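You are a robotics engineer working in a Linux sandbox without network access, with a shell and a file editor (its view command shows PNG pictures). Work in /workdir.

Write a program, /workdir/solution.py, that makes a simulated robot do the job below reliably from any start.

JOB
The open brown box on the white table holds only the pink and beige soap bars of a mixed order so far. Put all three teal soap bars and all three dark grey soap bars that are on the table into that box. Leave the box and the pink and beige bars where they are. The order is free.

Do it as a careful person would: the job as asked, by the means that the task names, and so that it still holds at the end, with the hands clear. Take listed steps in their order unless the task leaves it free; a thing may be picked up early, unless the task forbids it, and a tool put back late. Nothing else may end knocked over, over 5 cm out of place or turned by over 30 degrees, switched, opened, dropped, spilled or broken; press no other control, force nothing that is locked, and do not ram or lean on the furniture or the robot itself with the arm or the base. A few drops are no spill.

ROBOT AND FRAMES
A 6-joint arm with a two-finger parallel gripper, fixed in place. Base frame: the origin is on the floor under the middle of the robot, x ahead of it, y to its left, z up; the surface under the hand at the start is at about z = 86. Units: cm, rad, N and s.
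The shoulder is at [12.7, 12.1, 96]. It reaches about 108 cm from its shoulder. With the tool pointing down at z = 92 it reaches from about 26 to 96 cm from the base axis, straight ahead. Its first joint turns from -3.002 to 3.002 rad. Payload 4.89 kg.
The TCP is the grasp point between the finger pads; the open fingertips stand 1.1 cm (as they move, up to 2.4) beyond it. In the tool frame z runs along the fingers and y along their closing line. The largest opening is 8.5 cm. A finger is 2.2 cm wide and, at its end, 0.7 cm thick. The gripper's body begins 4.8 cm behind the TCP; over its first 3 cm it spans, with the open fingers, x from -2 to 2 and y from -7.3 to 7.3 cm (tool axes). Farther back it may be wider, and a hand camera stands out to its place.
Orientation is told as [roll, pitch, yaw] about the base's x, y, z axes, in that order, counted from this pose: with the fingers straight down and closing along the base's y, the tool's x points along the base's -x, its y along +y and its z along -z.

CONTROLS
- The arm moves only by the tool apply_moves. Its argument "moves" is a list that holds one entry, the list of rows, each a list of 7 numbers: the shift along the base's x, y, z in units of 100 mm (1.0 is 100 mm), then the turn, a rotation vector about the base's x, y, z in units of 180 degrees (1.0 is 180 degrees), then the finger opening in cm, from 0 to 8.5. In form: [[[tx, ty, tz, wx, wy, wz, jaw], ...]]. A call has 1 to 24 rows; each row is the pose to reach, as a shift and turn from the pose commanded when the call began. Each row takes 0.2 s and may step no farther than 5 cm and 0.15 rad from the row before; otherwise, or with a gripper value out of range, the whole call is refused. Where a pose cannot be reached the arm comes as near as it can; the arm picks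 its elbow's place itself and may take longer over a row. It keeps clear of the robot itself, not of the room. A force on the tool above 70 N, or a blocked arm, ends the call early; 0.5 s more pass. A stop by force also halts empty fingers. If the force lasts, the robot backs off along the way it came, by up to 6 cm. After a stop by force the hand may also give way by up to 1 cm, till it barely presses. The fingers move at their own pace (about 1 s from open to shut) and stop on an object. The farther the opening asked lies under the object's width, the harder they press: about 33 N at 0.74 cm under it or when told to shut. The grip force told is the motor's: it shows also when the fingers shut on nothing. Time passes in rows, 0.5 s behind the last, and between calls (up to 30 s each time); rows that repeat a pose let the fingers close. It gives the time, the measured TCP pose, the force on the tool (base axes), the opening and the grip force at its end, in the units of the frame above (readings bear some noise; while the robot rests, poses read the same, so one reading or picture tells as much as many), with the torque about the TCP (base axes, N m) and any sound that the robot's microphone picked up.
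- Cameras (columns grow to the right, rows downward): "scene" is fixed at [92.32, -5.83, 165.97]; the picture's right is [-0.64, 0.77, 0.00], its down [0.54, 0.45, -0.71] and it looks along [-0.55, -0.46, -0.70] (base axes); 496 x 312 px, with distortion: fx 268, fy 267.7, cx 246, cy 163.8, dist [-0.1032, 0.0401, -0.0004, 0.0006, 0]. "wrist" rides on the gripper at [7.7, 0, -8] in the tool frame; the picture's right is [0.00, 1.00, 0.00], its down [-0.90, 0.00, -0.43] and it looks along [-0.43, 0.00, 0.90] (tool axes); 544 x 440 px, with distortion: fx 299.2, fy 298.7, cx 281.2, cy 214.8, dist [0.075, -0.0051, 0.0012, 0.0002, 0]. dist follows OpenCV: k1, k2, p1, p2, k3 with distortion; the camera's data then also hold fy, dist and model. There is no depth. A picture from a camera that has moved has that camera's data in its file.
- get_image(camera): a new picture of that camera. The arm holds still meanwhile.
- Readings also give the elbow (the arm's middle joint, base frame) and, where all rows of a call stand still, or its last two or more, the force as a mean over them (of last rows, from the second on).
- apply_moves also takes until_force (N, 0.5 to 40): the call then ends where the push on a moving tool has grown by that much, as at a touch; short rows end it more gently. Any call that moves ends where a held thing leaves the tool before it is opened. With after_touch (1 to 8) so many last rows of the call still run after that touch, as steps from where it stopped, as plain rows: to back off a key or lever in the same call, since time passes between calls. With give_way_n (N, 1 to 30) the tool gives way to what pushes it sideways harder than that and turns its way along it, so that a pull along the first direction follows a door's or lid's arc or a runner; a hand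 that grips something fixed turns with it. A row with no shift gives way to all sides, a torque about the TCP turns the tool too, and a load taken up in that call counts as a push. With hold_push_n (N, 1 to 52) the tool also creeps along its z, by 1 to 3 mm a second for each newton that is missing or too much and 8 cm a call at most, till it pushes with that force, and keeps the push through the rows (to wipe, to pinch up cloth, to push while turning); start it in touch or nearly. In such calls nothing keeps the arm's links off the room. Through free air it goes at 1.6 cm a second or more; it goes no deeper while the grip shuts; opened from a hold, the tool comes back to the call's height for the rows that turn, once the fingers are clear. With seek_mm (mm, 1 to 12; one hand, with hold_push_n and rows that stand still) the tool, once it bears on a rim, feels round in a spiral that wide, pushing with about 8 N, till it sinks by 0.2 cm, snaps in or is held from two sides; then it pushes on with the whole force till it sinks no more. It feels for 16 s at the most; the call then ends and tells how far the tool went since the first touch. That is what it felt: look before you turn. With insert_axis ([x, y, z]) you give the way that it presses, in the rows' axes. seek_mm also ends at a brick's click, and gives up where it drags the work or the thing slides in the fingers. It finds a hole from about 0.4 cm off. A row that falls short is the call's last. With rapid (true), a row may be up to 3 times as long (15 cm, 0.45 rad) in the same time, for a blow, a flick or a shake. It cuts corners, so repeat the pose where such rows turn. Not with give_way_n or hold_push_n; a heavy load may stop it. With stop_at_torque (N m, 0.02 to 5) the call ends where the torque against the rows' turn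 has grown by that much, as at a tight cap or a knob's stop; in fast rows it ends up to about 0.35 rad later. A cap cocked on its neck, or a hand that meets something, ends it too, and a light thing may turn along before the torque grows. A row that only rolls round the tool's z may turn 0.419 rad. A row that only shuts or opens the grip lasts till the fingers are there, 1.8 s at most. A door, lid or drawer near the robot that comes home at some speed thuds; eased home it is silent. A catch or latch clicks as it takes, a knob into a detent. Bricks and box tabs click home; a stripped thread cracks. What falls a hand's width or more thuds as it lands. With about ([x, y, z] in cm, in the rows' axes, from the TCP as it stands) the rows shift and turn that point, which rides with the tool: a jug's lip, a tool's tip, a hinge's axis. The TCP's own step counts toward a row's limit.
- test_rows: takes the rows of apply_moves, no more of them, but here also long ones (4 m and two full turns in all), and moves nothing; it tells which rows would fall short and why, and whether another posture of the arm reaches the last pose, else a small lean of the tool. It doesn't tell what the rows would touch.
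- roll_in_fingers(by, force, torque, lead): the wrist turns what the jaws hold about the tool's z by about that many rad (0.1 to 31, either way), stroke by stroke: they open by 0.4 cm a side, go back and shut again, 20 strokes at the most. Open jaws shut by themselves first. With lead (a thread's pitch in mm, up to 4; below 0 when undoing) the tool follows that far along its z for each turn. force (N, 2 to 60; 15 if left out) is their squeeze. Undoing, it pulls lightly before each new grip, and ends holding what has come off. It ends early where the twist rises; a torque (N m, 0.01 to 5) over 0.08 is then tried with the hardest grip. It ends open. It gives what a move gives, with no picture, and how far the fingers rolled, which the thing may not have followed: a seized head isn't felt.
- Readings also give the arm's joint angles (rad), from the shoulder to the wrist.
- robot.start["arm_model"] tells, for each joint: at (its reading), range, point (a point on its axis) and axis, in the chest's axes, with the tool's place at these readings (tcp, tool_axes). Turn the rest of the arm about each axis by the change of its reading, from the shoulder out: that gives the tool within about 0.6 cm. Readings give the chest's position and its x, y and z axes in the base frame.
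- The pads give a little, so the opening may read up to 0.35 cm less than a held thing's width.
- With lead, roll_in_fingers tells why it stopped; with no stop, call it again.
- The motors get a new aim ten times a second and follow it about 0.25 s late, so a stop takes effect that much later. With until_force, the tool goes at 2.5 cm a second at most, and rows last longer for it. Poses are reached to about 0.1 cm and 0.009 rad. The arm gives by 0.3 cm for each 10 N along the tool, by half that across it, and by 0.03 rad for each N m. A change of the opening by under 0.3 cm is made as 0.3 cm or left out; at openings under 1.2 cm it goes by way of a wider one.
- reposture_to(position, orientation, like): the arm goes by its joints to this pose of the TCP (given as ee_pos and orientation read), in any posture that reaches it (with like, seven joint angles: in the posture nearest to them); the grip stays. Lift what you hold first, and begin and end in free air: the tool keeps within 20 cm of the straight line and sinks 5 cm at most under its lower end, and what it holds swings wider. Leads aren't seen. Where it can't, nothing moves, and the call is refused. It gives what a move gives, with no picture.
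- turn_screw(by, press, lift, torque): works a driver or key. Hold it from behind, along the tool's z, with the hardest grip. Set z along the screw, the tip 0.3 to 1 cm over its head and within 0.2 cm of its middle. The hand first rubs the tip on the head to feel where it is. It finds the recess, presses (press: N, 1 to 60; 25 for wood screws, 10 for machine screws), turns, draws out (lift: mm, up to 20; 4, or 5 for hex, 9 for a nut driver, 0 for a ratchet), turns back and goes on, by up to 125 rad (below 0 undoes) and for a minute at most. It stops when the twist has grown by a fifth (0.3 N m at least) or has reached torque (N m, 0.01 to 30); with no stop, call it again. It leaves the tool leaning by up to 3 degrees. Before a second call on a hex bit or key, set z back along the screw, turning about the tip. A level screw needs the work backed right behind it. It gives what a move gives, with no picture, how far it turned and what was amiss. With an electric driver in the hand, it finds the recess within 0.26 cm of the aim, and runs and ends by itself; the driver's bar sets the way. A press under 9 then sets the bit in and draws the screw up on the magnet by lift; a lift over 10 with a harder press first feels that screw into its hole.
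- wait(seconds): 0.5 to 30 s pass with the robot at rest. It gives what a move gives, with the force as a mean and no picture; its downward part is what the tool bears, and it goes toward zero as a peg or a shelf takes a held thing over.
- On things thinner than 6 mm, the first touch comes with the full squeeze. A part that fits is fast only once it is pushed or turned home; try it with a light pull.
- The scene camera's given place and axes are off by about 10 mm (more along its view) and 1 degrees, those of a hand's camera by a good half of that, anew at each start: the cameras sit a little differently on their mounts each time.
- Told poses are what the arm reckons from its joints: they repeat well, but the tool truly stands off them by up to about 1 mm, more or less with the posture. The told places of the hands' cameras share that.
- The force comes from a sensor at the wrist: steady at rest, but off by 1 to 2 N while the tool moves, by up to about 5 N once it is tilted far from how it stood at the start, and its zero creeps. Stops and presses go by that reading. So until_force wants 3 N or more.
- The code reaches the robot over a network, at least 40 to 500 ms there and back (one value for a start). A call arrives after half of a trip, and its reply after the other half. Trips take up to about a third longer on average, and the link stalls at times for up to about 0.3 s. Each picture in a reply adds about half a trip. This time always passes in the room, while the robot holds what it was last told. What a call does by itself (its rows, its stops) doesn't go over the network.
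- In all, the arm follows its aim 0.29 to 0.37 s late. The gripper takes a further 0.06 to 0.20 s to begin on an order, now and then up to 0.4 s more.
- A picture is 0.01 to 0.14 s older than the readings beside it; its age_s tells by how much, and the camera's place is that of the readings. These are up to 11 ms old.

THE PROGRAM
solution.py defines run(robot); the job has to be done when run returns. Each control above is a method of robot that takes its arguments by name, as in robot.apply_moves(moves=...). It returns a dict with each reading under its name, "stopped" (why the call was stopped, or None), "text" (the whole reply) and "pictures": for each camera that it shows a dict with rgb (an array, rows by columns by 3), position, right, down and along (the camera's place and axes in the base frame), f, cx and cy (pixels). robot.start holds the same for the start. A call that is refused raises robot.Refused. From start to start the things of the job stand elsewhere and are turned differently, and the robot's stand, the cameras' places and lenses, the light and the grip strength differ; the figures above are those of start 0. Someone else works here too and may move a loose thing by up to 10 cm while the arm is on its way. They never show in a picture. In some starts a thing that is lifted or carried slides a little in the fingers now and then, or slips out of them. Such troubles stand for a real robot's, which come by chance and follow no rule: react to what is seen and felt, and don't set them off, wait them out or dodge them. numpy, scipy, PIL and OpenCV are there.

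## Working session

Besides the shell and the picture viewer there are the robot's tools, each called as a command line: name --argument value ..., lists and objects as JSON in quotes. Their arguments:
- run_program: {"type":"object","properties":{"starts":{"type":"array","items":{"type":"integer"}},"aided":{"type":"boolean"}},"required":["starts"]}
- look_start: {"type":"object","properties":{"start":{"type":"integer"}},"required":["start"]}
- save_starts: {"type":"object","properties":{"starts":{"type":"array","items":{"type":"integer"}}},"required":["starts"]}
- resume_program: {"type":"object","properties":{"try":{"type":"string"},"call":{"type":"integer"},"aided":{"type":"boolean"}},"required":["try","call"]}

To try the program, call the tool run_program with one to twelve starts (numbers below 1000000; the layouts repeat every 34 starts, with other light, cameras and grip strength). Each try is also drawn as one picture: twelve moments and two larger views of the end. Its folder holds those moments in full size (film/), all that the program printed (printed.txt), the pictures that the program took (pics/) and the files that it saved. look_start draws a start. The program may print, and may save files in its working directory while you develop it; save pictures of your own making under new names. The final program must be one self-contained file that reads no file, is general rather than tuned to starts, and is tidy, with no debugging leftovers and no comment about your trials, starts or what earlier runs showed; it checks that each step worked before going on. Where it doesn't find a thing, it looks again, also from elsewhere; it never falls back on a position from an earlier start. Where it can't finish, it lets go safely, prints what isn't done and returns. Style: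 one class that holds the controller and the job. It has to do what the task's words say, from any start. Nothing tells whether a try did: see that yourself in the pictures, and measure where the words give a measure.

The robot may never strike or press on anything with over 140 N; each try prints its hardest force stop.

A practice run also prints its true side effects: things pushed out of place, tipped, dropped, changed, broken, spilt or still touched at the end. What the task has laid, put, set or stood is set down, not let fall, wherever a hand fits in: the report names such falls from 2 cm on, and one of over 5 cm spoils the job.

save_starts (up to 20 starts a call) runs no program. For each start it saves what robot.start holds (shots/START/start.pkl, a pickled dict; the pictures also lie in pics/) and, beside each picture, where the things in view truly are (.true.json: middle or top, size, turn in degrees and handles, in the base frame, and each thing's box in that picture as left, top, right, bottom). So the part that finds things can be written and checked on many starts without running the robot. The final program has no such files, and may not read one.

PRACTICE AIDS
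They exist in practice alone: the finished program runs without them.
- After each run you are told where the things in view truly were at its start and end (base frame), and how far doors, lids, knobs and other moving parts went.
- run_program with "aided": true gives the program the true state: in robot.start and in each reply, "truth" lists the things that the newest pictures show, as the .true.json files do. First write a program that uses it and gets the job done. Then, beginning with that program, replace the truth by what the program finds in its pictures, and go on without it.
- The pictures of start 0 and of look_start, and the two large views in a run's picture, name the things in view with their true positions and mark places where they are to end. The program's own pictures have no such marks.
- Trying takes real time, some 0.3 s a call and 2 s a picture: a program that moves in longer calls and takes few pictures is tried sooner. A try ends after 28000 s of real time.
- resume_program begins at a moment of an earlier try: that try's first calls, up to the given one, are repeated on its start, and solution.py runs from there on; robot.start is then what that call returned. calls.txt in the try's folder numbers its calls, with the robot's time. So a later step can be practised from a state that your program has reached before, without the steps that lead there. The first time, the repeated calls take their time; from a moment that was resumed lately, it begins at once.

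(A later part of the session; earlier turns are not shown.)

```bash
    def set_jaw(self, opening):
        self.jaw = opening
        self.state = self.robot.apply_moves(moves=[[[0, 0, 0, 0, 0, 0, float(opening)]] * 3])

    def gripping(self):
        return BAR[1] - 0.7 < self.state["width"] < BAR[1] + 0.7

    # ------------------------------------------------------------------ pictures

    def view_of(self, picture, hidden=()):
        """An undistorted picture with its camera; `hidden` are polygons of it that are not to be used."""
        K = np.array([[picture["f"], 0, picture["cx"]], [0, picture.get("fy", picture["f"]), picture["cy"]], [0, 0, 1]])
        dist = np.array(picture.get("dist", np.zeros(5)), float)
        usable = np.full(picture["rgb"].shape[:2], 255, np.uint8)
        for polygon in hidden:
            cv2.fillPoly(usable, [np.array(polygon, np.int32)], 0)
        R = Rotation.from_matrix(np.column_stack([picture[k] for k in ("right", "down", "along")])).as_matrix()
        return Record(rgb=cv2.undistort(np.ascontiguousarray(picture["rgb"]), K, dist).astype(np.float32),
                      usable=cv2.undistort(usable, K, dist) > 250, K=K, R=R, p=np.array(picture["position"], float))

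    def look(self, hidden=FINGERS_IN_VIEW):
        view = self.view_of(self.robot.get_image(camera="wrist")["pictures"]["wrist"], hidden)
        if self.mount is not None:
            self.correct(view)
        return view

    def correct(self, view):
        view.p = view.p + view.R @ self.mount[:3]
        view.R = view.R @ Rotation.from_rotvec(self.mount[3:]).as_matrix()

    @staticmethod
    def project(view, points):
        pixels = (points - view.p) @ view.R @ view.K.T
        return (pixels[..., :2] / np.maximum(pixels[..., 2:], 1e-3)).astype(np.float32)

    @staticmethod
    def rays(view, pixels):
        rays = np.concatenate([pixels, np.ones_like(pixels[..., :1])], -1) @ np.linalg.inv(view.K).T @ view.R.T
        return rays / np.linalg.norm(rays, axis=-1, keepdims=True)

    @staticmethod
    def plane_to_picture(view, z):
        return view.K @ view.R.T @ (np.diag([1.0, 1.0, z]) - np.outer(view.p, UP))

    @staticmethod
    def table_colour(views):
        pixels = np.vstack([view.rgb[view.usable][::17] for view in views])
        low, high = np.percentile(pixels.min(1), [60, 90])
        return np.median(pixels[(pixels.min(1) >= low) & (pixels.min(1) <= high)], axis=0)

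    @staticmethod
    def shades(rgb, white):
        """Brightness against the table, and the excess of red and of blue over green."""
        r, g, b = np.moveaxis(rgb / white, -1, 0)
        return (r + g + b) / 3, (r - g) / (r + g + 0.06), (b - g) / (b + g + 0.06)

    def evidence(self, rgb, colour):
        """1 for the wrapper's colour, a little for white print and glare, -1 for other colours."""
        light, red, blue = self.shades(rgb, self.white)
        plain = (np.abs(red) < 0.1) & (blue > -0.07)
        own = red < -0.14 if colour == "teal" else plain & (light < 0.52)
        return np.where(own, 1.0, np.where(plain | (red < 0) & (colour == "teal"), np.where(light > 0.45, 0.3, -0.3), -1.0))

    def calibrate(self, views):
        """Finds the hand camera's error on its mount: rays to one feature from two views must meet."""
        sift, matcher, pairs = cv2.SIFT_create(1500, contrastThreshold=0.02), cv2.BFMatcher(), []
        features = []
        for view in views:
            grey = (np.sqrt(view.rgb.mean(2) / 255) * 255).astype(np.uint8)
            points, looks = sift.detectAndCompute(grey, cv2.erode(view.usable.astype(np.uint8), np.ones((7, 7))))
            pixels = np.array([point.pt for point in points]).reshape(-1, 2) - 0.25
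            features.append((self.rays(view, pixels) @ view.R, looks))
        for i, j in itertools.combinations(range(len(views)), 2):
            if min(len(features[i][0]), len(features[j][0])) > 1 and np.linalg.norm(views[i].p - views[j].p) > 3:
                pairs += [(i, j, *features[i][0][best.queryIdx], *features[j][0][best.trainIdx])
                          for best, second in matcher.knnMatch(features[i][1], features[j][1], k=2)
                          if best.distance < 0.8 * second.distance]
        places, axes = np.array([view.p for view in views]), np.array([view.R for view in views])

        def meeting(pairs, mount):
            i, j = pairs[:, 0].astype(int), pairs[:, 1].astype(int)
            p, R = places + axes @ mount[:3], axes @ Rotation.from_rotvec(mount[3:]).as_matrix()
            a, b = np.einsum("nij,nj->ni", R[i], pairs[:, 2:5]), np.einsum("nij,nj->ni", R[j], pairs[:, 5:8])
            normal, base = np.cross(a, b), p[j] - p[i]
            size = np.maximum(np.linalg.norm(normal, axis=1), 1e-6)
            reach = (np.cross(base, b) * normal).sum(1) / size ** 2
            miss = (base * normal).sum(1) / size / np.maximum(1.4 * reach, 1.0)
            return p[i, 2] + reach * a[:, 2], miss * views[0].K[0, 0]

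        mount, spread = np.zeros(6), np.array([0.5] * 3 + [0.01] * 3)
        pairs = np.array(pairs).reshape(-1, 8)
        height, miss = meeting(pairs, mount)
        pairs = pairs[(np.abs(miss) < 15) & (height > TABLE - 4) & (height < RIM + 3)]
        for pixels in (4.0, 1.5, 0.6):
            def residuals(mount):
                miss = meeting(pairs, mount)[1] / pixels
                return np.r_[np.sign(miss) * np.sqrt(np.log1p(miss ** 2)), mount / spread]
            mount = least_squares(residuals, mount, x_scale=spread, max_nfev=20).x
        self.mount = mount
        for view in views:
            self.correct(view)

    # ------------------------------------------------------------------ stereo

    @staticmethod
    def smoothed(cost, small=0.1, large=1.5):
        """Semi-global smoothing of a cost volume (rows, columns, heights)."""
        total = np.zeros_like(cost)
        for axis, way in itertools.product((0, 1), (1, -1)):
            running = 0
            for line, out in zip(np.moveaxis(cost, axis, 0)[::way], np.moveaxis(total, axis, 0)[::way]):
                running = running + line
                out += running
                running -= running.min(1, keepdims=True)
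                carried = np.minimum(running, large)
                carried[:, 1:] = np.minimum(carried[:, 1:], running[:, :-1] + small)
                carried[:, :-1] = np.minimum(carried[:, :-1], running[:, 1:] + small)
                running = carried
        return total

    def heights_in(self, view, others, levels):
        """The height of what each pixel shows, by sweeping level planes through the other views."""
        def mean(image):
            return cv2.blur(image, (7, 7))

        heights = np.full(view.usable.shape, np.nan, np.float32)
        x, y, w, h = cv2.boundingRect(view.wanted.astype(np.uint8))
        if min(w, h) < 10:
            return heights
        detail, red, blue, _ = cv2.split(view.layers[y:y + h, x:x + w])
        energy = mean(detail * detail) + 0.004
        cost = np.empty((h, w, len(levels)), np.float32)
        for k, z in enumerate(levels):
            to_plane = np.linalg.inv(self.plane_to_picture(view, z)) @ [[1, 0, x], [0, 1, y], [0, 0, 1]]
            agreement = seen = 0
            for other in others:
                detail2, red2, blue2, usable = cv2.split(cv2.warpPerspective(
                    other.layers, self.plane_to_picture(other, z) @ to_plane, (w, h),
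                    flags=cv2.INTER_LINEAR | cv2.WARP_INVERSE_MAP))
                alike = np.maximum(mean(detail * detail2), 0) / np.sqrt(energy * (mean(detail2 * detail2) + 0.004))
                agreement += usable * (alike - np.minimum(np.abs(red - red2) + np.abs(blue - blue2), 2) / 4)
                seen += usable
            cost[..., k] = 0.04 * min(1, abs(z - TABLE)) - agreement / (0.7 * seen + 0.3 * len(others))
        heights[y:y + h, x:x + w] = levels[self.smoothed(cost).argmin(2)]
        heights[~view.wanted] = np.nan
        return heights

    def outline(self, view, points, margin=0):
        """The part of a picture that a convex body covers."""
        mask = np.zeros(view.usable.shape, np.uint8)
        points = points[(points - view.p) @ view.R[:, 2] > 2]
        if len(points) > 2:
            cv2.fillConvexPoly(mask, cv2.convexHull(self.project(view, points)).round().astype(np.int32), 1)
        return cv2.dilate(mask, np.ones((2 * margin + 1,) * 2)) > 0

    def box_body(self, top, bottom):
        return np.vstack([self.block((-half[0], half[0]), (-half[1], half[1]), (z, z), 3.0)
                          for half, z in ((top, RIM), (bottom, TABLE))]) @ self.box.R.T + self.box.p

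    def point_cloud(self, views, top, step, region=None, in_box=False):
        """Coloured points that three views agree on, outside the box or inside it."""
        levels = np.r_[0.0, TABLE - np.array([12, 9, 6.5, 4.5, 3, 1.8]), np.arange(TABLE - 0.6, top, step)]
        for view in views:
            usable = view.usable
            if not in_box:
                usable = usable & ~self.outline(view, self.box_body(BOX_RIM, BOX_FLOOR), 2)
            view.wanted = usable if region is None else usable & self.outline(view, region)
            root = np.sqrt(cv2.GaussianBlur(view.rgb, (0, 0), 0.7) + 4)
            grey = root.mean(2)
            view.layers = np.dstack([grey - cv2.GaussianBlur(grey, (0, 0), 4), root[..., 0] - root[..., 1],
                                     root[..., 2] - root[..., 1], usable.astype(np.float32)])
        for view in views:
            others = sorted(views, key=lambda other: np.linalg.norm(other.p - view.p)
                            + 15 * np.linalg.norm(other.R[:, 2] - view.R[:, 2]))[1:4]
            view.heights = self.heights_in(view, others, levels)
        points, colours = [], []
        for view in views:
            rays = self.rays(view, np.dstack(np.indices(view.usable.shape, float)[::-1]))
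            found = view.p + rays * ((np.nan_to_num(view.heights) - view.p[2]) / np.minimum(rays[..., 2], -0.05))[..., None]
            votes = sum(np.abs(cv2.remap(other.heights, self.project(other, found), None, cv2.INTER_NEAREST,
                                         borderValue=np.nan) - view.heights) < 2.2 * step for other in views)
            good = (votes >= 3) & (view.heights > TABLE - 1)
            points.append(found[good])
            colours.append(cv2.GaussianBlur(view.rgb, (0, 0), 0.7)[good])
        return Record(points=np.vstack(points), rgb=np.vstack(colours))

    def look_from_around(self, centre, yaw, height):
        """Four pictures from a little apart, all looking down on one place."""
        self.jaw, views = OPEN, []
        R = self.turn(yaw, 0.2) @ DOWN
        for offset in ((-3.0, -4.0, 0), (-2.0, 4.0, 0), (3.0, 3.0, 0), (2.5, -2.5, 0)):
            p = centre + self.turn(yaw) @ offset - R @ CAMERA
            self.travel(*self.within_reach(np.r_[p[:2], height], R))
            views.append(self.look())
        return views

    @staticmethod
    def raster(points, values, corner, cell, shape):
        """Per cell, the mean value of the topmost points; NaN where there are none."""
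        ij = np.round((points[:, :2] - corner) / cell).astype(int)
        inside = ((ij >= 0) & (ij < shape[::-1])).all(1)
        index, z, values = ij[inside, 1] * shape[1] + ij[inside, 0], points[inside, 2], values[inside]
        top = np.full(shape[0] * shape[1], -np.inf)
        np.maximum.at(top, index, z)
        upper = z > top[index] - 0.8
        count = np.bincount(index[upper], minlength=top.size)
        total = np.bincount(index[upper], values[upper], top.size)
        return np.where(count > 0, total / np.maximum(count, 1), np.nan).reshape(shape)

    def height_map(self, points, centre, half=17.0, cell=0.15):
        size = int(2 * half / cell)
        z = self.raster(points, points[:, 2], centre[:2] - half, cell, (size, size))
        missing = np.isnan(z)
        missing |= cv2.blur((~missing).astype(np.float32), (7, 7)) < 0.4
        if missing.all():
            raise self.Setback("the pictures give no heights")
        distance, nearest = ndimage.distance_transform_edt(missing, return_indices=True)
        z = np.where(distance * cell < 2.0, z[tuple(nearest)], TABLE)
        z = np.maximum(ndimage.grey_erosion(cv2.medianBlur(z.astype(np.float32), 5), size=3), TABLE)
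        return Record(z=z, corner=centre[:2] - half, cell=cell)

    @staticmethod
    def height_under(ground, points, margin=0.0):
        """The greatest height within `margin` of each point."""
        size = 2 * int(round(margin / ground.cell)) + 1
        if size not in vars(ground).setdefault("widened", {}):
            ground.widened[size] = cv2.dilate(ground.z, cv2.getStructuringElement(cv2.MORPH_ELLIPSE, (size, size)))
        ij = np.clip(np.round((points[..., :2] - ground.corner) / ground.cell).astype(int), 0, len(ground.z) - 1)
        return ground.widened[size][ij[..., 1], ij[..., 0]]

    # ------------------------------------------------------------------ finding things

    @staticmethod
    def best_rectangle(image, cell, half, angles, depth, ring, ring_weight, allowed=None):
        """Score, middle and angle of the rectangle with most of `image` just inside and least outside."""
        reach = int(np.ceil((np.linalg.norm(half) + ring) / cell))
        y, x = np.mgrid[-reach:reach + 1, -reach:reach + 1] * cell
        image, best = np.nan_to_num(image).astype(np.float32), (-np.inf,)
        for angle in angles:
            c, s = np.cos(angle), np.sin(angle)
            out = np.maximum(np.abs(c * x + s * y) - half[0], np.abs(c * y - s * x) - half[1])
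            inner = np.clip(0.5 - out / cell, 0, 1)
            band, around = inner * (out > -depth), (1 - inner) * (out < ring)
            kernel = (band - ring_weight * around) / band.sum()
            score = cv2.filter2D(image, -1, kernel.astype(np.float32), borderType=cv2.BORDER_CONSTANT)
            if allowed is not None:
                score[~allowed] = -np.inf
            _, peak, _, place = cv2.minMaxLoc(score)
            if peak > best[0]:
                best = peak, np.array(place) * cell, angle
        return best

    def find_box(self, views, white, centre, reach):
        """The box's rim as a brown outline at its height, within `reach` of `centre`."""
        def search(centre, reach, cell, angles):
            size, corner = int(2 * (reach + 20) / cell), centre[:2] - reach - 20
            total = seen = 0
            for view in views:
                light, red, _ = self.shades(cv2.GaussianBlur(view.rgb, (0, 0), 1.0), white)
                brown = np.where(light < 0.42, np.where((red > 0.1) | (light < 0.1), 1.0, 0.0), -1.0)
                to_picture = self.plane_to_picture(view, RIM) @ [[cell, 0, corner[0]], [0, cell, corner[1]], [0, 0, 1]]
                ahead = np.dstack([*np.indices((size, size))[::-1], np.ones((size, size))]) @ to_picture[2] > 1
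                value, usable = cv2.split(cv2.warpPerspective(
                    np.dstack([brown * view.usable, view.usable]).astype(np.float32), to_picture, (size, size),
                    flags=cv2.INTER_LINEAR | cv2.WARP_INVERSE_MAP))
                total, seen = total + value * ahead, seen + usable * ahead
            near = np.linalg.norm(np.dstack(np.indices((size, size))) * cell - reach - 20, axis=2) <= reach
            score, place, yaw = self.best_rectangle(total / np.maximum(seen, 1), cell, BOX_RIM, angles, 1.6, 1.5, 1.0, near)
            return Record(p=np.r_[corner + place, 0.0], R=self.turn(yaw), yaw=yaw, score=score)

        rough = search(centre, reach, 0.5, np.radians(np.arange(0, 180, 4)))
        return search(rough.p, 1.5, 0.1, rough.yaw + np.radians(np.arange(-4, 4.1, 0.5)))

    @staticmethod
    def face_through(points, normal=None, middle=None):
        """Middle and upward normal of the plane that most points lie in."""
        if normal is None:
            picks = points[np.random.default_rng(0).integers(len(points), size=(150, 3))]
            normals = np.cross(picks[:, 1] - picks[:, 0], picks[:, 2] - picks[:, 0])
            normals /= np.maximum(np.linalg.norm(normals, axis=1, keepdims=True), 1e-9)
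            sample = points[::len(points) // 1500 + 1]
            support = (np.abs(sample @ normals.T - (picks[:, 0] * normals).sum(1)) < 0.3).sum(0) * (np.abs(normals[:, 2]) > 0.3)
            normal, middle = normals[support.argmax()], picks[support.argmax(), 0]
        for scale in (0.4, 0.3, 0.2, 0.2):
            weight = 1 / (1 + ((points - middle) @ normal / scale) ** 2) ** 2
            middle = weight @ points / weight.sum()
            normal = np.linalg.eigh((points - middle).T * weight @ (points - middle))[1][:, 0]
        return middle, normal * np.sign(normal[2])

    def fit_bar(self, cloud, colour, seed, cell):
        """Fits a bar's upper face to the points round a seed: first its plane, then its outline."""
        near = np.linalg.norm(cloud.points[:, :2] - seed, axis=1) < 12
        points, rgb = cloud.points[near], cloud.rgb[near]
        value = np.where(points[:, 2] > TABLE + 0.5, self.evidence(rgb, colour), -1.0)
        face = points[(value > 0) & (np.linalg.norm(points[:, :2] - seed, axis=1) < 2.5)]
        if len(face) < 30:
            return None
        middle, normal = self.face_through(face)
        along, angles, size = np.array([1.0, 0, 0]), np.arange(0, 180, 5), int(24 / cell)
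        close = np.linalg.norm(np.dstack(np.indices((size, size))) * cell - 12, axis=2) < 4.5
        for _ in range(3):
            across = np.cross(normal, along) / np.linalg.norm(np.cross(normal, along))
            R = np.column_stack([np.cross(across, normal), across, normal])
            local = (points - middle) @ R
            in_face = np.where(np.abs(local[:, 2] + 0.4) < 1.15, value, np.minimum(value, 0) - 0.3)
            image = self.raster(local, in_face, np.array([-12, -12]), cell, (size, size))
            score, place, angle = self.best_rectangle(image, cell, BAR[:2] / 2, np.radians(angles), 9, 0.8, 0.7, close)
            centre, R = middle + R[:, :2] @ (place - 12), R @ self.turn(angle)
            local = (points - centre) @ R
            top = (np.abs(local) < [4.0, 2.2, 0.8]).all(1) & (value > -1)
            if top.sum() < 30:
                return None
            middle, normal = self.face_through(points[top], normal, middle)
            middle = centre - normal * ((centre - middle) @ normal)
            along, angles = R[:, 0], np.arange(-6, 6.1, 1)
        on_top = (np.abs(local) < [5.2, 2.7, 0.6]).all(1)
        p = middle - normal * (BAR[2] / 2 - 0.05)
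        across = np.cross(normal, along) / np.linalg.norm(np.cross(normal, along))
        R = np.column_stack([np.cross(across, normal), across, normal])
        picks = np.random.default_rng(0).permutation(np.flatnonzero(on_top))[:1200]
        return Record(colour=colour, p=p, R=R, score=score, own=np.mean(value[on_top] == 1),
                      skin=(points[picks] - p) @ R, skin_rgb=rgb[picks], tries=0)

    def find_bars(self, cloud, cell):
        """All teal and dark grey bars in a point cloud, the best seen first."""
        bars = []
        if len(cloud.points) < 100:
            return bars
        corner = cloud.points[:, :2].min(0)
        shape = tuple((np.ptp(cloud.points[:, :2], axis=0)[::-1] / 0.4).astype(int) + 2)
        cells = np.dstack(np.indices(shape)[::-1]) * 0.4 + corner
        for colour in ORDER:
            own = (self.evidence(cloud.rgb, colour) == 1) & (cloud.points[:, 2] > TABLE + 0.9)
            cover = np.nan_to_num(self.raster(cloud.points, own.astype(float), corner, 0.4, shape))
            for _ in range(14):
                density = cv2.GaussianBlur(cover, (0, 0), 4.0, borderType=cv2.BORDER_CONSTANT)
                if density.max() < 0.22:
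                    break
                seed = cells.reshape(-1, 2)[density.argmax()]
                cover[np.linalg.norm(cells - seed, axis=2) < 2.5] = 0
                bar = self.fit_bar(cloud, colour, seed, cell)
                if bar and bar.score > 0.4 and bar.own > 0.3 and bar.p[2] > TABLE + 0.6:
                    cover[(np.abs((cells - bar.p[:2]) @ bar.R[:2, :2]) < BAR[:2] / 2 + 0.3).all(2)] = 0
                    bars.append(bar)
        bars.sort(key=lambda bar: -bar.score)
        return [bar for k, bar in enumerate(bars) if all(np.linalg.norm(bar.p - better.p) > 3.5 or bar.colour != better.colour
                                                         for better in bars[:k])]

    def match_bar(self, view, bar, p, R, ranges):
        """Looks for a bar's print near a pose, over `ranges` of shifts along and a pitch about its axes."""
        def tones(rgb):
            root = np.sqrt(rgb + 4)
            root = root - root.mean(-2, keepdims=True)
            return root / np.maximum(np.sqrt((root ** 2).sum((-2, -1), keepdims=True)), 1e-6)

        distance = np.linalg.norm(p - view.p)
        image = cv2.GaussianBlur(view.rgb, (0, 0), 0.16 * view.K[0, 0] / distance)
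        skin, expected = bar.skin[:700], tones(bar.skin_rgb[:700].astype(np.float32))

        def likeness(moves):
            turns = Rotation.from_rotvec(np.outer(moves[:, 3], [0, 1, 0])).as_matrix()
            points = (skin @ turns.transpose(0, 2, 1) + moves[:, None, :3]) @ R.T + p
            seen = cv2.remap(image, self.project(view, points), None, cv2.INTER_LINEAR, borderMode=cv2.BORDER_REPLICATE)
            return (tones(seen) * expected).sum((1, 2))

        steps = np.array([0.3, 0.3, 0.3, 0.08])
        moves = np.array(list(itertools.product(*[np.arange(-r, r + 1e-6, s) for r, s in zip(ranges, steps)])))
        best = moves[np.concatenate([likeness(part) for part in np.array_split(moves, len(moves) // 500 + 1)]).argmax()]
        fit = minimize(lambda move: 0.01 * ((move / (steps * 4)) ** 2).sum() - likeness(move[None])[0], best,
                       method="Nelder-Mead", options={"initial_simplex": np.vstack([best, best + np.diag(steps / 2)]),
                                                      "xatol": 0.01, "fatol": 1e-3})
        return Record(p=p + R @ fit.x[:3], R=R @ self.turn(pitch=fit.x[3]), move=fit.x, likeness=likeness(fit.x[None])[0])

    def bearings_of_work(self):
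        """The span of directions in which the fixed camera shows the box and the teal bars."""
        view = self.view_of(self.robot.get_image(camera="scene")["pictures"]["scene"])
        white, places = self.table_colour([view]), [self.p]
        box = self.find_box([view], white, self.home.p, 65)
        if box.score > 0.5:
            places = [box.p]
        teal = cv2.erode((self.shades(view.rgb, white)[1] < -0.2).astype(np.uint8), np.ones((3, 3))) > 0
        teal &= self.shades(view.rgb, white)[2] < 0.03
        rays = self.rays(view, np.argwhere(teal)[:, ::-1].astype(float))
        spots = view.p + rays * ((TABLE + 3 - view.p[2]) / np.minimum(rays[:, 2:], -0.01))
        spots = spots[np.abs(np.linalg.norm(spots[:, :2], axis=1) - 62) < 42]
        places.append(np.median(spots, axis=0) if len(spots) > 20 else self.p)
        bearings = [self.bearing(place) for place in places]
        return min(bearings), max(bearings)

    def survey(self, extra=0.0):
        """Sweeps the hand camera over the table, far out and near, and finds the box and the bars."""
        self.jaw, views = OPEN, []
        low, high = self.span[0] - 0.2 - extra, self.span[1] + 0.25 + extra
        way = 1 if abs(self.bearing(self.p) - low) < abs(self.bearing(self.p) - high) else -1
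        side = np.sign(self.wrap(self.lean_and_yaw(self.R)[1] - self.bearing(self.p))) or 1
        for radius, lean in ((68.0, 0.17), (48.0, -0.12)):
            for bearing in np.linspace(low, high, int((high - low) * radius / 10) + 2)[::way]:
                outward = np.array([np.cos(bearing), np.sin(bearing), 0.0])
                R = self.turn(bearing + side * np.pi / 2, 0.2, -side * lean) @ DOWN
                p = self.home.points[0] + radius * outward + 6 * side * np.cross(UP, outward)
                self.travel(*self.within_reach(np.r_[p[:2], RIM + 20], R))
                views.append(self.look())
            way, side = -way, -side
        if self.mount is None:
            self.white = self.table_colour(views)
            self.calibrate(views)
        box = self.find_box(views, self.white, np.mean([view.p for view in views], axis=0), 55)
        if box.score < 0.6:
            raise self.Setback("the box is not seen")
        self.box = box
        bars = self.find_bars(self.point_cloud(views, TABLE + 9, 0.35), 0.3)
        self.on_table = [bar for bar in bars if self.box_gap(bar.p) > 0]

    def inspect_box(self):
        """Measures the box and what lies in it. Returns the bars that have come into view since last time."""
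        yaw = self.box.yaw + np.pi / 2
        yaw += np.pi * (abs(self.wrap(yaw - self.bearing(self.box.p))) > np.pi / 2)
        views = self.look_from_around(self.box.p - 1.5 * self.turn(yaw)[:, 0], yaw, RIM + 13)
        box = self.find_box(views, self.white, self.box.p, 12)
        if box.score < 0.6:
            raise self.Setback("the box is not where it was")
        self.box = box
        cloud = self.point_cloud(views, RIM + 1, 0.25, self.box_body(BOX_MOUTH, BOX_FLOOR), in_box=True)
        light, red, blue = self.shades(cloud.rgb, self.white)
        wall_colour = (light < 0.07) | (red > 0.1) & (np.abs(blue) < 0.08) & (light < 0.25)
        keep = (self.box_gap(cloud.points, inside=True) > 1.0) & (cloud.points[:, 2] < RIM - 0.5) & ~wall_colour
        cloud = Record(points=cloud.points[keep], rgb=cloud.rgb[keep])
        before, bars = self.pile, self.find_bars(cloud, 0.15)
        self.pile = self.height_map((cloud.points - box.p) @ box.R, np.zeros(3))
        self.pile.box, self.pile.bars = box, bars + (before.bars if before else [])
        return [bar for bar in bars if before is None
                or all(np.linalg.norm(bar.p - old.p) > 1.3 or bar.colour != old.colour for old in before.bars)]

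    def measure_bar(self, wanted):
        """Looks at a bar from close by. Returns it with a height map of what lies round it."""
        centre = wanted.p
        for _ in range(3):
            away = (centre - self.box.p) * [1, 1, 0]
            gap = self.box_gap(np.r_[centre[:2], RIM - 1])
            spot = centre + away / np.linalg.norm(away) * np.clip(8 - gap, 0, 6)
            side = np.sign(self.wrap(self.lean_and_yaw(self.R)[1] - self.bearing(self.p))) or 1
            views = self.look_from_around(spot, self.bearing(centre) + side * np.pi / 2, TRAVEL_HEIGHT)
            region = self.block(*[(c - 17, c + 17) for c in centre[:2]], (TABLE, TABLE + 6), 6.0)
            cloud = self.point_cloud(views, TABLE + 11, 0.2, region)
            others = [bar for bar in self.on_table if bar is not wanted]
            bars = [bar for bar in self.find_bars(cloud, 0.15) if bar.colour == wanted.colour
                    and all(np.linalg.norm(bar.p - other.p) > 2.5 for other in others)]
            if not bars:
                break
            bar = min(bars, key=lambda bar: np.linalg.norm(bar.p - centre))
            wanted.p = bar.p
            if np.linalg.norm(bar.p - centre) < 4:
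                local = (cloud.points - bar.p) @ bar.R
                own = (np.abs(local[:, :2]) < BAR[:2] / 2 + 0.55).all(1) & (local[:, 2] > -0.8)
                ground = self.height_map(cloud.points[~own], bar.p)
                cells = np.dstack(np.indices(ground.z.shape)[::-1]) * ground.cell + ground.corner - bar.p[:2]
                middle = -(cells @ bar.R[:2, 2]) / bar.R[2, 2]
                under = (np.abs(np.dstack([cells, middle]) @ bar.R[:, :2]) < BAR[:2] / 2 + 0.45).all(2)
                bottom = np.maximum(bar.p[2] + middle - BAR[2] / 2 / bar.R[2, 2], TABLE)
                ground.z = np.where(under, np.minimum(ground.z, bottom), ground.z).astype(np.float32)
                return bar, ground
            centre = bar.p
        self.on_table = [bar for bar in self.on_table if bar is not wanted]
        raise self.Setback(f"a {wanted.colour} bar is not where it was")

    # ------------------------------------------------------------------ planning

    def free_places(self):
        """Places in the box (along, across) for a bar lying crosswise, with the height it would rest at."""
        places, sole = [], self.block((-2.7, 2.7), (-5.0, 5.0), (0, 0), 0.3)
        for along, across in itertools.product(np.arange(-8, 9) * STACK_OFFSET / 7, np.arange(-2, 2.1, 0.5)):
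            under = self.height_under(self.pile, sole + [along, across, 0])
            height = np.percentile(under, 93)
            bearing = sole[under > height - 0.55, :2]
            footing = min(np.percentile(bearing, 95, axis=0).min(), -np.percentile(bearing, 5, axis=0).max())
            cost = height - TABLE + 2 * np.clip(1.5 - footing, 0, 2.5) + 0.35 * abs(abs(along) - STACK_OFFSET) + 0.1 * abs(across)
            places.append(Record(p=np.array([along, across, height + BAR[2] / 2]), cost=cost))
        return sorted(places, key=lambda place: place.cost)

    def ways_to_lay(self, grip_p, grip_R, places, tilts=(0.0,), flips=(1, -1)):
        """Tool poses that lay a bar, held at this pose in the tool frame, on those places; the best first."""
        box, ways = self.pile.box, []
        fingers = self.finger_points(BAR[1] + 1.0)
        solid = np.vstack([self.body_points(), self.bar_points() @ grip_R.T + grip_p])
        spots, costs = np.array([place.p for place in places]), np.array([place.cost for place in places])
        for flip, tilt in itertools.product(flips, tilts):
            R = self.turn(flip * np.pi / 2, tilt) @ grip_R.T
            p = spots + UP * 5 * abs(np.sin(tilt)) - R @ grip_p
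            tips = p[:, None] + fingers @ R.T
            pressed = np.maximum(self.height_under(self.pile, tips, 0.3) - tips[..., 2] - 0.25, 0).max(1)
            p, R = p @ box.R.T + box.p, box.R @ R
            gap = self.box_gap(p[:, None] + solid @ R.T, inside=True).min(1)
            cost = costs + 2.5 * np.maximum(1.2 - gap, 0) + 15 * np.maximum(0.4 - gap, 0) + 4 * pressed + 8 * abs(tilt)
            ways += [Record(p=p[k], R=R, gap=gap[k], cost=cost[k]) for k in range(len(places))]
        return sorted(ways, key=lambda way: way.cost)

    def grasps_for(self, bar, ground):
        """Tool poses for gripping a bar across its width, the roomiest first."""
        grasps, body, places = [], self.body_points(), self.free_places()
        places = [place for place in places if place.p[0] == places[0].p[0]]
        shifts, depth = np.arange(-3, 3.1, 0.5), self.tip_reach(BAR[1])
        for pitch, shift in itertools.product(np.arange(-0.6, 0.61, 0.15), shifts):
            in_bar = self.turn(pitch=pitch) @ DOWN
            offset = np.array([shift, 0, 0.2 - BAR[2] / 2 + 1.1 * abs(np.sin(pitch))]) - in_bar[:, 2] * depth
            laying = self.ways_to_lay(-offset @ in_bar, in_bar.T, places, flips=(1,))[0].cost - places[0].cost
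            for flip, roll in itertools.product((0, np.pi), (0, -0.1, 0.1)):
                frame = bar.R @ self.turn(flip, 0, roll)
                p, R = bar.p + frame @ offset + frame[:, 2] * 3 * abs(roll), frame @ in_bar
                hand = np.vstack([body, self.finger_points(OPEN)]) @ R.T + p
                gap = self.box_gap(hand - np.array([0, 3, 6, 10])[:, None, None] * R[:, 2]).min()
                if gap < 0.5 or R[2, 2] > -0.7:
                    continue
                wrist = abs(self.wrap(self.lean_and_yaw(R)[1] - self.bearing(p)))
                base = (0.5 * laying + 0.05 * abs(shift) + 0.03 * shift ** 2 + 0.9 * abs(pitch) + 5 * abs(roll)
                        + 0.5 * max(2.5 - gap, 0) + 0.08 * wrist)
                for left, right in itertools.product((0.4, 0.75, 1.15), repeat=2):
                    opening, at = BAR[1] + left + right, p + R[:, 1] * (left - right) / 2
                    points = np.vstack([self.finger_points(opening), body]) @ R.T + at
                    lifts = [max((self.height_under(ground, points, m) + 0.1 - points[:, 2]).max(), 0) for m in (0, 0.3, 0.6)]
                    shut = self.finger_points(BAR[1]) @ R.T + p
                    lift = max(lifts[0], TABLE + 0.2 - shut[:, 2].min()) / -R[2, 2]
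                    bite = 0.85 - lift - 6 * abs(roll) * 0.5
                    if bite > 0.15:
                        cost = (base + 3 * lift + 1.2 * min(lifts[1], 1) + 0.5 * min(lifts[2], 1)
                                + sum(0.9 * (1.15 - side) ** 2 for side in (left, right)) + 0.3 * abs(left - right))
                        grasps.append(Record(p=at - R[:, 2] * lift, R=R, opening=opening, bite=bite, cost=cost, gap=gap))
        return sorted(grasps, key=lambda grasp: grasp.cost)

    def clears_box(self, poses, points):
        """Whether these points of the hand, and the arm's links, pass the box on a path."""
        for p, R in poses:
            angles = self.inverse(p, R, bend=0.2)
            if angles is None or self.box_gap(points @ R.T + p).min() < 0.3:
                return False
            joints = self.forward(angles)[2]
            links = np.vstack([np.linspace(a, b, 6) for a, b in zip(joints[2:-1], joints[3:])])
            if self.box_gap(links).min() < 7:
                return False
        return True

    def plan_grasp(self, bar, ground, failed):
        """The best grasp that the arm can get to, unlike those that failed before."""
        refused = []
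        for grasp in self.grasps_for(bar, ground):
            if any(np.linalg.norm(grasp.p - old.p) < 0.7 and np.trace(grasp.R.T @ old.R) > 2.99 for old in failed):
                continue
            if any(np.allclose(grasp.R, old.R) and np.linalg.norm(grasp.p - old.p) < 1.5 for old in refused):
                continue
            refused.append(grasp)
            if self.inverse(grasp.p, grasp.R) is None:
                continue
            hand = np.vstack([self.body_points(), self.finger_points(grasp.opening),
                              (self.bar_points() * 0.9 @ bar.R.T + bar.p - grasp.p) @ grasp.R])
            for back in (6.0, 11.0):
                grasp.hover = grasp.p - back * grasp.R[:, 2]
                try:
                    goals = self.route(grasp.hover, grasp.R) + [(grasp.p, grasp.R)]
                except self.Setback:
                    continue
                if self.clears_box(self.path(goals[-2:], 3.0, goals[-3] if len(goals) > 2 else None), hand) \
                        and self.allowed(self.path(goals)):
                    return grasp
        return None

    def plan_laying(self, failed=()):
        ways = self.ways_to_lay(self.held.p, self.held.R, self.free_places(), (0, -0.1, 0.1, -0.22, 0.22))
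        for way in ways[:400]:
            if any(np.linalg.norm(way.p - old.p) < 0.9 for old in failed):
                continue
            wrist = abs(self.wrap(self.lean_and_yaw(way.R)[1] - self.bearing(way.p)))
            twins = [twin for twin in ways[:400] if twin.cost < way.cost + 0.3
                     and abs(self.wrap(self.lean_and_yaw(twin.R)[1] - self.bearing(twin.p))) < wrist - 1]
            for choice in twins[:1] + [way]:
                if self.inverse(choice.p, choice.R) is not None:
                    return choice
        raise self.Setback("no place in the box can be reached")

    # ------------------------------------------------------------------ the job

    def still_there(self, bar):
        found = self.match_bar(self.look(), bar, bar.p, bar.R, (0.6, 0.6, 0, 0))
        return found.likeness > 0.4 and np.linalg.norm(found.move[:2]) < 0.7

    def pick_up(self, wanted):
        """Measures a bar, grips it and lifts it clear of its neighbours."""
        bar, ground = self.measure_bar(wanted)
        grasp = self.plan_grasp(bar, ground, wanted.failed)
        if grasp is None:
            raise self.Setback(f"the fingers have no room at a {bar.colour} bar")
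        self.jaw = grasp.opening
        if not self.travel(grasp.hover, grasp.R):
            wanted.failed.append(grasp)
            raise self.Setback("the arm does not get over the bar")
        self.way_out = grasp.hover, grasp.R
        if not self.still_there(bar):
            raise self.Setback(f"a {bar.colour} bar has been moved")
        self.feel_to(grasp.p, grasp.R)
        if not self.still_there(bar):
            raise self.Setback(f"a {bar.colour} bar has been moved")
        if (grasp.p - self.p) @ grasp.R[:, 2] > max(grasp.bite - 0.45, 0.2):
            wanted.failed.append(grasp)
            raise self.Setback("a finger has come down on something")
        self.set_jaw(GRIP)
        if not self.gripping():
            wanted.failed.append(grasp)
            self.set_jaw(grasp.opening)
            raise self.Setback("the fingers have missed the bar")
        R = self.R.T @ bar.R
        R = R @ self.turn(np.pi * (R[1, 1] < 0))
        self.held = Record(bar=bar, flipped=(self.R.T @ bar.R)[1, 1] < 0, source=grasp,
                           p=(bar.p - self.p) @ self.R * [1, 0, 1], R=DOWN @ self.turn(pitch=np.arctan2(R[2, 0], -R[0, 0])))
        self.on_table = [other for other in self.on_table if other is not wanted]
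        self.follow(self.path([self.way_out], step=1.5))
        self.way_out = None

    def check_in_hand(self, view):
        """Finds how the bar now sits between the fingers."""
        held = self.held
        flip = self.turn(np.pi * held.flipped)
        bar = Record(skin=held.bar.skin @ flip, skin_rgb=held.bar.skin_rgb)
        found = self.match_bar(view, bar, self.p + self.R @ held.p, self.R @ held.R, (2.7, 0, 1.2, 0.48))
        if found.likeness > 0.4:
            held.p, held.R = (found.p - self.p) @ self.R, self.R.T @ found.R

    def check_box(self, view):
        """Finds the box again, past the held bar; what lies in it goes along if it has been moved."""
        view.usable &= ~self.outline(view, (self.bar_points() @ self.held.R.T + self.held.p) @ self.R.T + self.p, 8)
        box = self.find_box([view], self.white, self.box.p, 12)
        if box.score < 0.3:
            return False
        box.yaw = self.box.yaw + self.wrap(2 * (box.yaw - self.box.yaw)) / 2
        box.R = self.turn(box.yaw)
        if np.linalg.norm(box.p - self.box.p) > 0.6 or abs(box.yaw - self.box.yaw) > 0.05:
            for bar in self.pile.bars:
                bar.p = box.R @ self.box.R.T @ (bar.p - self.box.p) + box.p
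            self.box = self.pile.box = box
        return True

    def lay_in_box(self):
        """Carries the held bar to the box and sets it down there by touch."""
        failed = []
        for attempt in range(4):
            way = self.plan_laying(failed)
            yaw = self.lean_and_yaw(way.R)[1]
            lookout = self.box.p - 3.0 * self.turn(yaw)[:, 0] + UP * (RIM + 11)
            self.travel(*self.within_reach(lookout, self.turn(yaw, 0.15) @ DOWN))
            view = self.look(hidden=[[(0, 300), (150, 225), (400, 225), (544, 300), (544, 440), (0, 440)]])
            self.check_in_hand(view)
            self.check_box(view)
            way = self.plan_laying(failed)
            above = np.r_[way.p[:2], TRAVEL_HEIGHT - 1], way.R
            self.travel(*above)
            self.way_out = above
            self.follow(self.path([(np.r_[way.p[:2], max(way.p[2] + 2, RIM + 3)], way.R)]))
            self.feel_to(way.p + UP * 1.0, way.R, gentle=0) and self.feel_to(way.p - UP * 2.5, way.R, gentle=3.5)
            if abs(self.p[2] - way.p[2]) < 0.9 + 0.4 * attempt:
                self.let_go()
                return
            failed.append(way)
            self.back_out()
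        raise self.Setback("the bar finds no rest in the box")

    def let_go(self):
        self.held = None
        self.set_jaw(BAR[1] + 1.0)
        self.back_out()

    def back_out(self):
        """Leaves the box or the heap by the way the hand came in."""
        if self.way_out is not None:
            self.follow(self.path([self.way_out], step=2.5))
            self.way_out = None

    def recover(self):
        """Empties the hand safely: a bar that is still held goes back to where it lay."""
        if self.held is not None and not self.gripping():
            self.held = None
        self.back_out()
        if self.held is not None:
            bar, grasp = self.held.bar, self.held.source
            self.travel(grasp.hover, grasp.R)
            self.way_out = grasp.hover, grasp.R
            self.feel_to(grasp.p - UP * 1.5, grasp.R, gentle=3.0)
            self.let_go()

    def pack(self, wanted):
        self.pick_up(wanted)
        self.unchecked = True
        self.lay_in_box()

    def missing(self):
        return {colour: count - self.packed[colour] for colour, count in ORDER.items() if self.packed[colour] < count}

    def run(self):
        self.way_out, self.unchecked, surveys = None, True, 0
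        self.span = self.bearings_of_work()
        for _ in range(30):
            try:
                self.recover()
                if self.box is not None and self.unchecked:
                    for bar in self.inspect_box():
                        self.packed[bar.colour] += 1
                    self.unchecked = False
                if not self.missing():
                    break
                if not self.on_table:
                    if surveys == 4:
                        break
                    surveys += 1
                    self.survey(0.1 * (surveys - 1))
                    for bar in self.on_table:
                        bar.failed = []
                    continue
                wanted = min(self.on_table, key=lambda bar: 3 * bar.tries - bar.p[2])
                wanted.tries += 1
                self.pack(wanted)
            except self.Setback as setback:
                print(f"Looking again: {setback}.")
        self.recover()
        print("Not done:", self.missing()) if self.missing() else print("Done.")


def run(robot):
    SoapPacker(robot).run()
E
cat > dev.py <<'E'


# ---- development recorder ----
import pickle, time, traceback, copy
class Rec:
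    def __init__(s, robot): s.robot = robot; s.start = robot.start; s.Refused = robot.Refused; s.calls = []
    def __getattr__(s, name):
        f = getattr(s.robot, name)
        def call(**kw):
            r = f(**kw); s.calls.append((name, kw, r))
            if name == 'apply_moves' and (r['stopped'] or 'out of reach' in r['text'] or 'sound' in r['text'] or 'heard' in r['text']):
                print('   [%d] t=%.1f' % (len(s.calls), r['time_s']), r['ee_pos'], r['force'], r['width'], [l[:110] for l in r['text'].split('\n')[11:] if not l.startswith('chest')])
            return r
        return call
def fmt(b):
    e = np.degrees(Rotation.from_matrix(b.R).as_euler('xyz'))
    return '%s %s rpy %s s=%.2f own=%.2f' % (b.colour, np.round(b.p, 2), np.round(e, 0), b.score, b.own)
class Dev(SoapPacker):
    def n(s): return '[%d %.0fs]' % (len(s.robot.calls), s.state['time_s'])
    def calibrate(s, v):
        super().calibrate(v); print(s.n(), 'mount', np.round(s.mount[:3], 2), np.round(np.degrees(s.mount[3:]), 2), 'white', s.white)
    def point_cloud(s, views, *a, **k):
        c = super().point_cloud(views, *a, **k)
        s.scans.append(dict(call=len(s.robot.calls), n=len(views), a=a, k=k, box=copy.copy(s.box)))
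        return c
    def find_bars(s, cloud, cell):
        r = super().find_bars(cloud, cell)
        for b in r: print(s.n(), '  bar', fmt(b))
        return r
    def find_box(s, views, *a):
        b = super().find_box(views, *a); print(s.n(), 'box', len(views), np.round(b.p[:2], 2), round(np.degrees(b.yaw), 1), 'score %.2f' % b.score); return b
    def match_bar(s, *a):
        m = super().match_bar(*a); print(s.n(), 'match', np.round(m.move, 2), '%.2f' % m.likeness); return m
    def plan_grasp(s, bar, *a):
        t = time.process_time(); g = super().plan_grasp(bar, *a)
        if g: print(s.n(), 'GRASP', bar.colour, np.round(g.p, 1), 'in bar', np.round((g.p - bar.p) @ bar.R, 2), 'rpy', np.round(Rotation.from_matrix(g.R @ DOWN).as_euler('xyz'), 2), 'open %.2f bite %.2f cost %.2f gap %.1f  %.1fs' % (g.opening, g.bite, g.cost, g.gap, time.process_time() - t))
        return g
    def plan_laying(s, *a):
        w = super().plan_laying(*a); print(s.n(), 'LAY', np.round((w.p - s.box.p) @ s.box.R, 2), np.round(Rotation.from_matrix(w.R @ DOWN).as_euler('xyz'), 2), 'gap %.2f cost %.2f' % (w.gap, w.cost)); return w
def run(robot):
    r = Rec(robot); d = Dev(r); d.scans = []
    try: d.run()
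    except Exception: traceback.print_exc(); print(traceback.format_exc())
    print('cpu', time.process_time())
    pickle.dump(dict(start=robot.start, calls=r.calls, scans=d.scans, mount=d.mount, white=d.white), open('log.pkl', 'wb'))
E
cat packer.py dev.py > solution.py; python3 -c "import solution"
```

```text
(no output)
```

run_program --starts '[4]' --aided true

```text
start 4: the program ran to its end; ended at 456 s after 270 calls; force stops 0; side effects: none; picture: runs/007_start4/film.png
truly, at the start (base frame, cm): soap bar middle [35.4, -69.6, 87.0], turned -60.0 degrees; storage box middle [14.9, -57.3, 93.0], turned -135.0 degrees; soap bar middle [23.8, -31.4, 87.0], turned -179.0 degrees; soap bar middle [52.7, -43.4, 89.1], turned -167.0 degrees; soap bar middle [58.3, -48.9, 89.1], turned 23.0 degrees; soap bar middle [69.5, -41.1, 89.1], turned 160.0 degrees; soap bar middle [62.3, -56.8, 88.6], turned 167.0 degrees; left box-two latch middle [25.4, -46.8, 98.2], turned to 170.0 degrees (shut 0.0, open 170.0); right box-two latch middle [4.4, -67.8, 98.2], turned to 170.0 degrees (shut 0.0, open 170.0); soap bar middle [16.5, -50.7, 87.3], turned -135.0 degrees; soap bar middle [8.3, -59.0, 87.3], turned -135.0 degrees; soap bar middle [21.5, -55.6, 87.3], turned -135.0 degrees; soap bar middle [13.2, -63.9, 87.3], turned -135.0 degrees
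truly, at the end (base frame, cm): soap bar middle [11.2, -59.5, 91.5], turned -48.0 degrees; storage box middle [14.9, -57.3, 93.0], turned -135.0 degrees; soap bar middle [11.8, -60.0, 93.6], turned 135.0 degrees; soap bar middle [12.7, -59.9, 89.4], turned 136.0 degrees; soap bar middle [17.2, -53.9, 93.6], turned -45.0 degrees; soap bar middle [18.3, -54.6, 89.4], turned 134.0 degrees; soap bar middle [17.9, -54.5, 91.5], turned 136.0 degrees; right box-two latch middle [4.4, -67.8, 98.2], turned to 170.0 degrees (shut 0.0, open 170.0); left box-two latch middle [25.4, -46.8, 98.2], turned to 170.0 degrees (shut 0.0, open 170.0); soap bar middle [13.2, -63.9, 87.3], turned -135.0 degrees; soap bar middle [21.5, -55.6, 87.3], turned -135.0 degrees; soap bar middle [8.3, -59.0, 87.3], turned -135.0 degrees; soap bar middle [16.5, -50.7, 87.3], turned -135.0 degrees; soap bar middle [52.0, -75.7, 89.1], turned 178.0 degrees; soap bar middle [50.7, -50.7, 87.0], turned 151.0 degrees
truly, parts that move: left box-two latch turns from 0 (shut) to 170 (open) degrees: 170 at the start, 170 to 170 on the way, 170 at the end; right box-two latch turns from 0 (shut) to 170 (open) degrees: 170 at the start, 170 to 170 on the way, 170 at the end
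-0.27 -0.09  0.01] 0.74
[194 329s] box 1 [ 14.28 -56.96] 42.0 score 0.47
[194 329s] LAY [-3.93 -0.89 92.64] [ 0.   -0.01 -0.84] gap 1.19 cost 4.43
   [198] t=339.8 [11.93, -60.28, 92.56] [0.0, -0.1, 1.8] 6.07 ['stopped in row 10: the force on the tool changed by as much as was asked; the commanded pose now lies on the r']
[208 350s] box 4 [ 14.88 -57.26] 45.5 score 1.56
[208 350s]   bar dark grey [ 10.95 -59.35  91.4 ] rpy [  0.   0. 131.] s=0.87 own=0.69
[208 350s]   bar dark grey [ 17.95 -54.46  91.32] rpy [  3.   1. 138.] s=0.85 own=0.79
[216 360s]   bar dark grey [ 23.67 -31.46  86.87] rpy [ 1. -0.  2.] s=0.83 own=0.63
[217 360s] GRASP dark grey [ 22.2 -31.5  88.2] in bar [-1.5  -0.    1.33] rpy [ 0.02 -0.    0.03] open 8.40 bite 0.57 cost 1.30 gap 2.5  1.9s
[219 368s] match [ 0.07  0.03  0.05 -0.01] 0.78
[221 373s] match [ 0.21  0.07 -0.07 -0.  ] 0.80
[223 377s] LAY [-4.2   1.54 94.81] [ 0.    0.   -0.78] gap 1.59 cost 6.40
[225 381s] match [ 0.43 -0.08 -0.21 -0.01] 0.81
[225 381s] box 1 [ 14.78 -57.36] 45.5 score 0.78
[225 381s] LAY [-4.12  1.96 95.03] [-0.    0.01 -0.78] gap 1.69 cost 6.40
   [229] t=390.7 [10.62, -58.83, 94.85] [0.0, 0.3, 0.9] 6.12 ['stopped in row 11: the force on the tool changed by as much as was asked; the commanded pose now lies on the r']
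[239 401s] box 4 [ 14.88 -57.26] 45.5 score 1.60
[239 401s]   bar dark grey [ 17.92 -54.33  91.29] rpy [  4.  -0. 138.] s=0.84 own=0.84
[239 401s]   bar dark grey [ 11.68 -59.98  93.4 ] rpy [  0.   0. 135.] s=0.83 own=0.65
[247 412s]   bar teal [ 58.13 -48.63  89.  ] rpy [ 0. -0. 20.] s=1.04 own=0.85
[248 412s] GRASP teal [ 58.1 -48.6  90. ] in bar [ 0.   -0.    1.05] rpy [ 0.   -0.    0.35] open 8.40 bite 0.85 cost 0.09 gap 17.2  2.4s
[250 421s] match [ 0.14 -0.   -0.11  0.04] 0.61
[252 426s] match [ 0.2   0.09 -0.11  0.02] 0.67
[254 430s] LAY [4.200e+00 3.000e-02 9.456e+01] [-0.    0.   -0.78] gap 1.57 cost 6.40
[256 435s] match [ 0.89  0.19 -0.82 -0.02] 0.53
[256 435s] box 1 [ 14.78 -57.36] 45.5 score 0.80
[256 435s] LAY [ 4.01  0.88 95.4 ] [ 0.    0.02 -0.78] gap 1.83 cost 6.40
   [260] t=445.6 [17.06, -53.83, 94.6] [-0.3, 0.8, 2.1] 6.07 ['stopped in row 15: the force on the tool changed by as much as was asked; the commanded pose now lies on the r']
[270 456s] box 4 [ 14.88 -57.26] 45.5 score 1.59
[270 456s]   bar teal [ 17.1  -53.88  93.41] rpy [ -0.   0. 135.] s=0.86 own=0.84
[270 456s]   bar dark grey [ 11.58 -59.87  93.42] rpy [  0.  -0. 135.] s=0.76 own=0.64
Done.
cpu 85.781771505
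```

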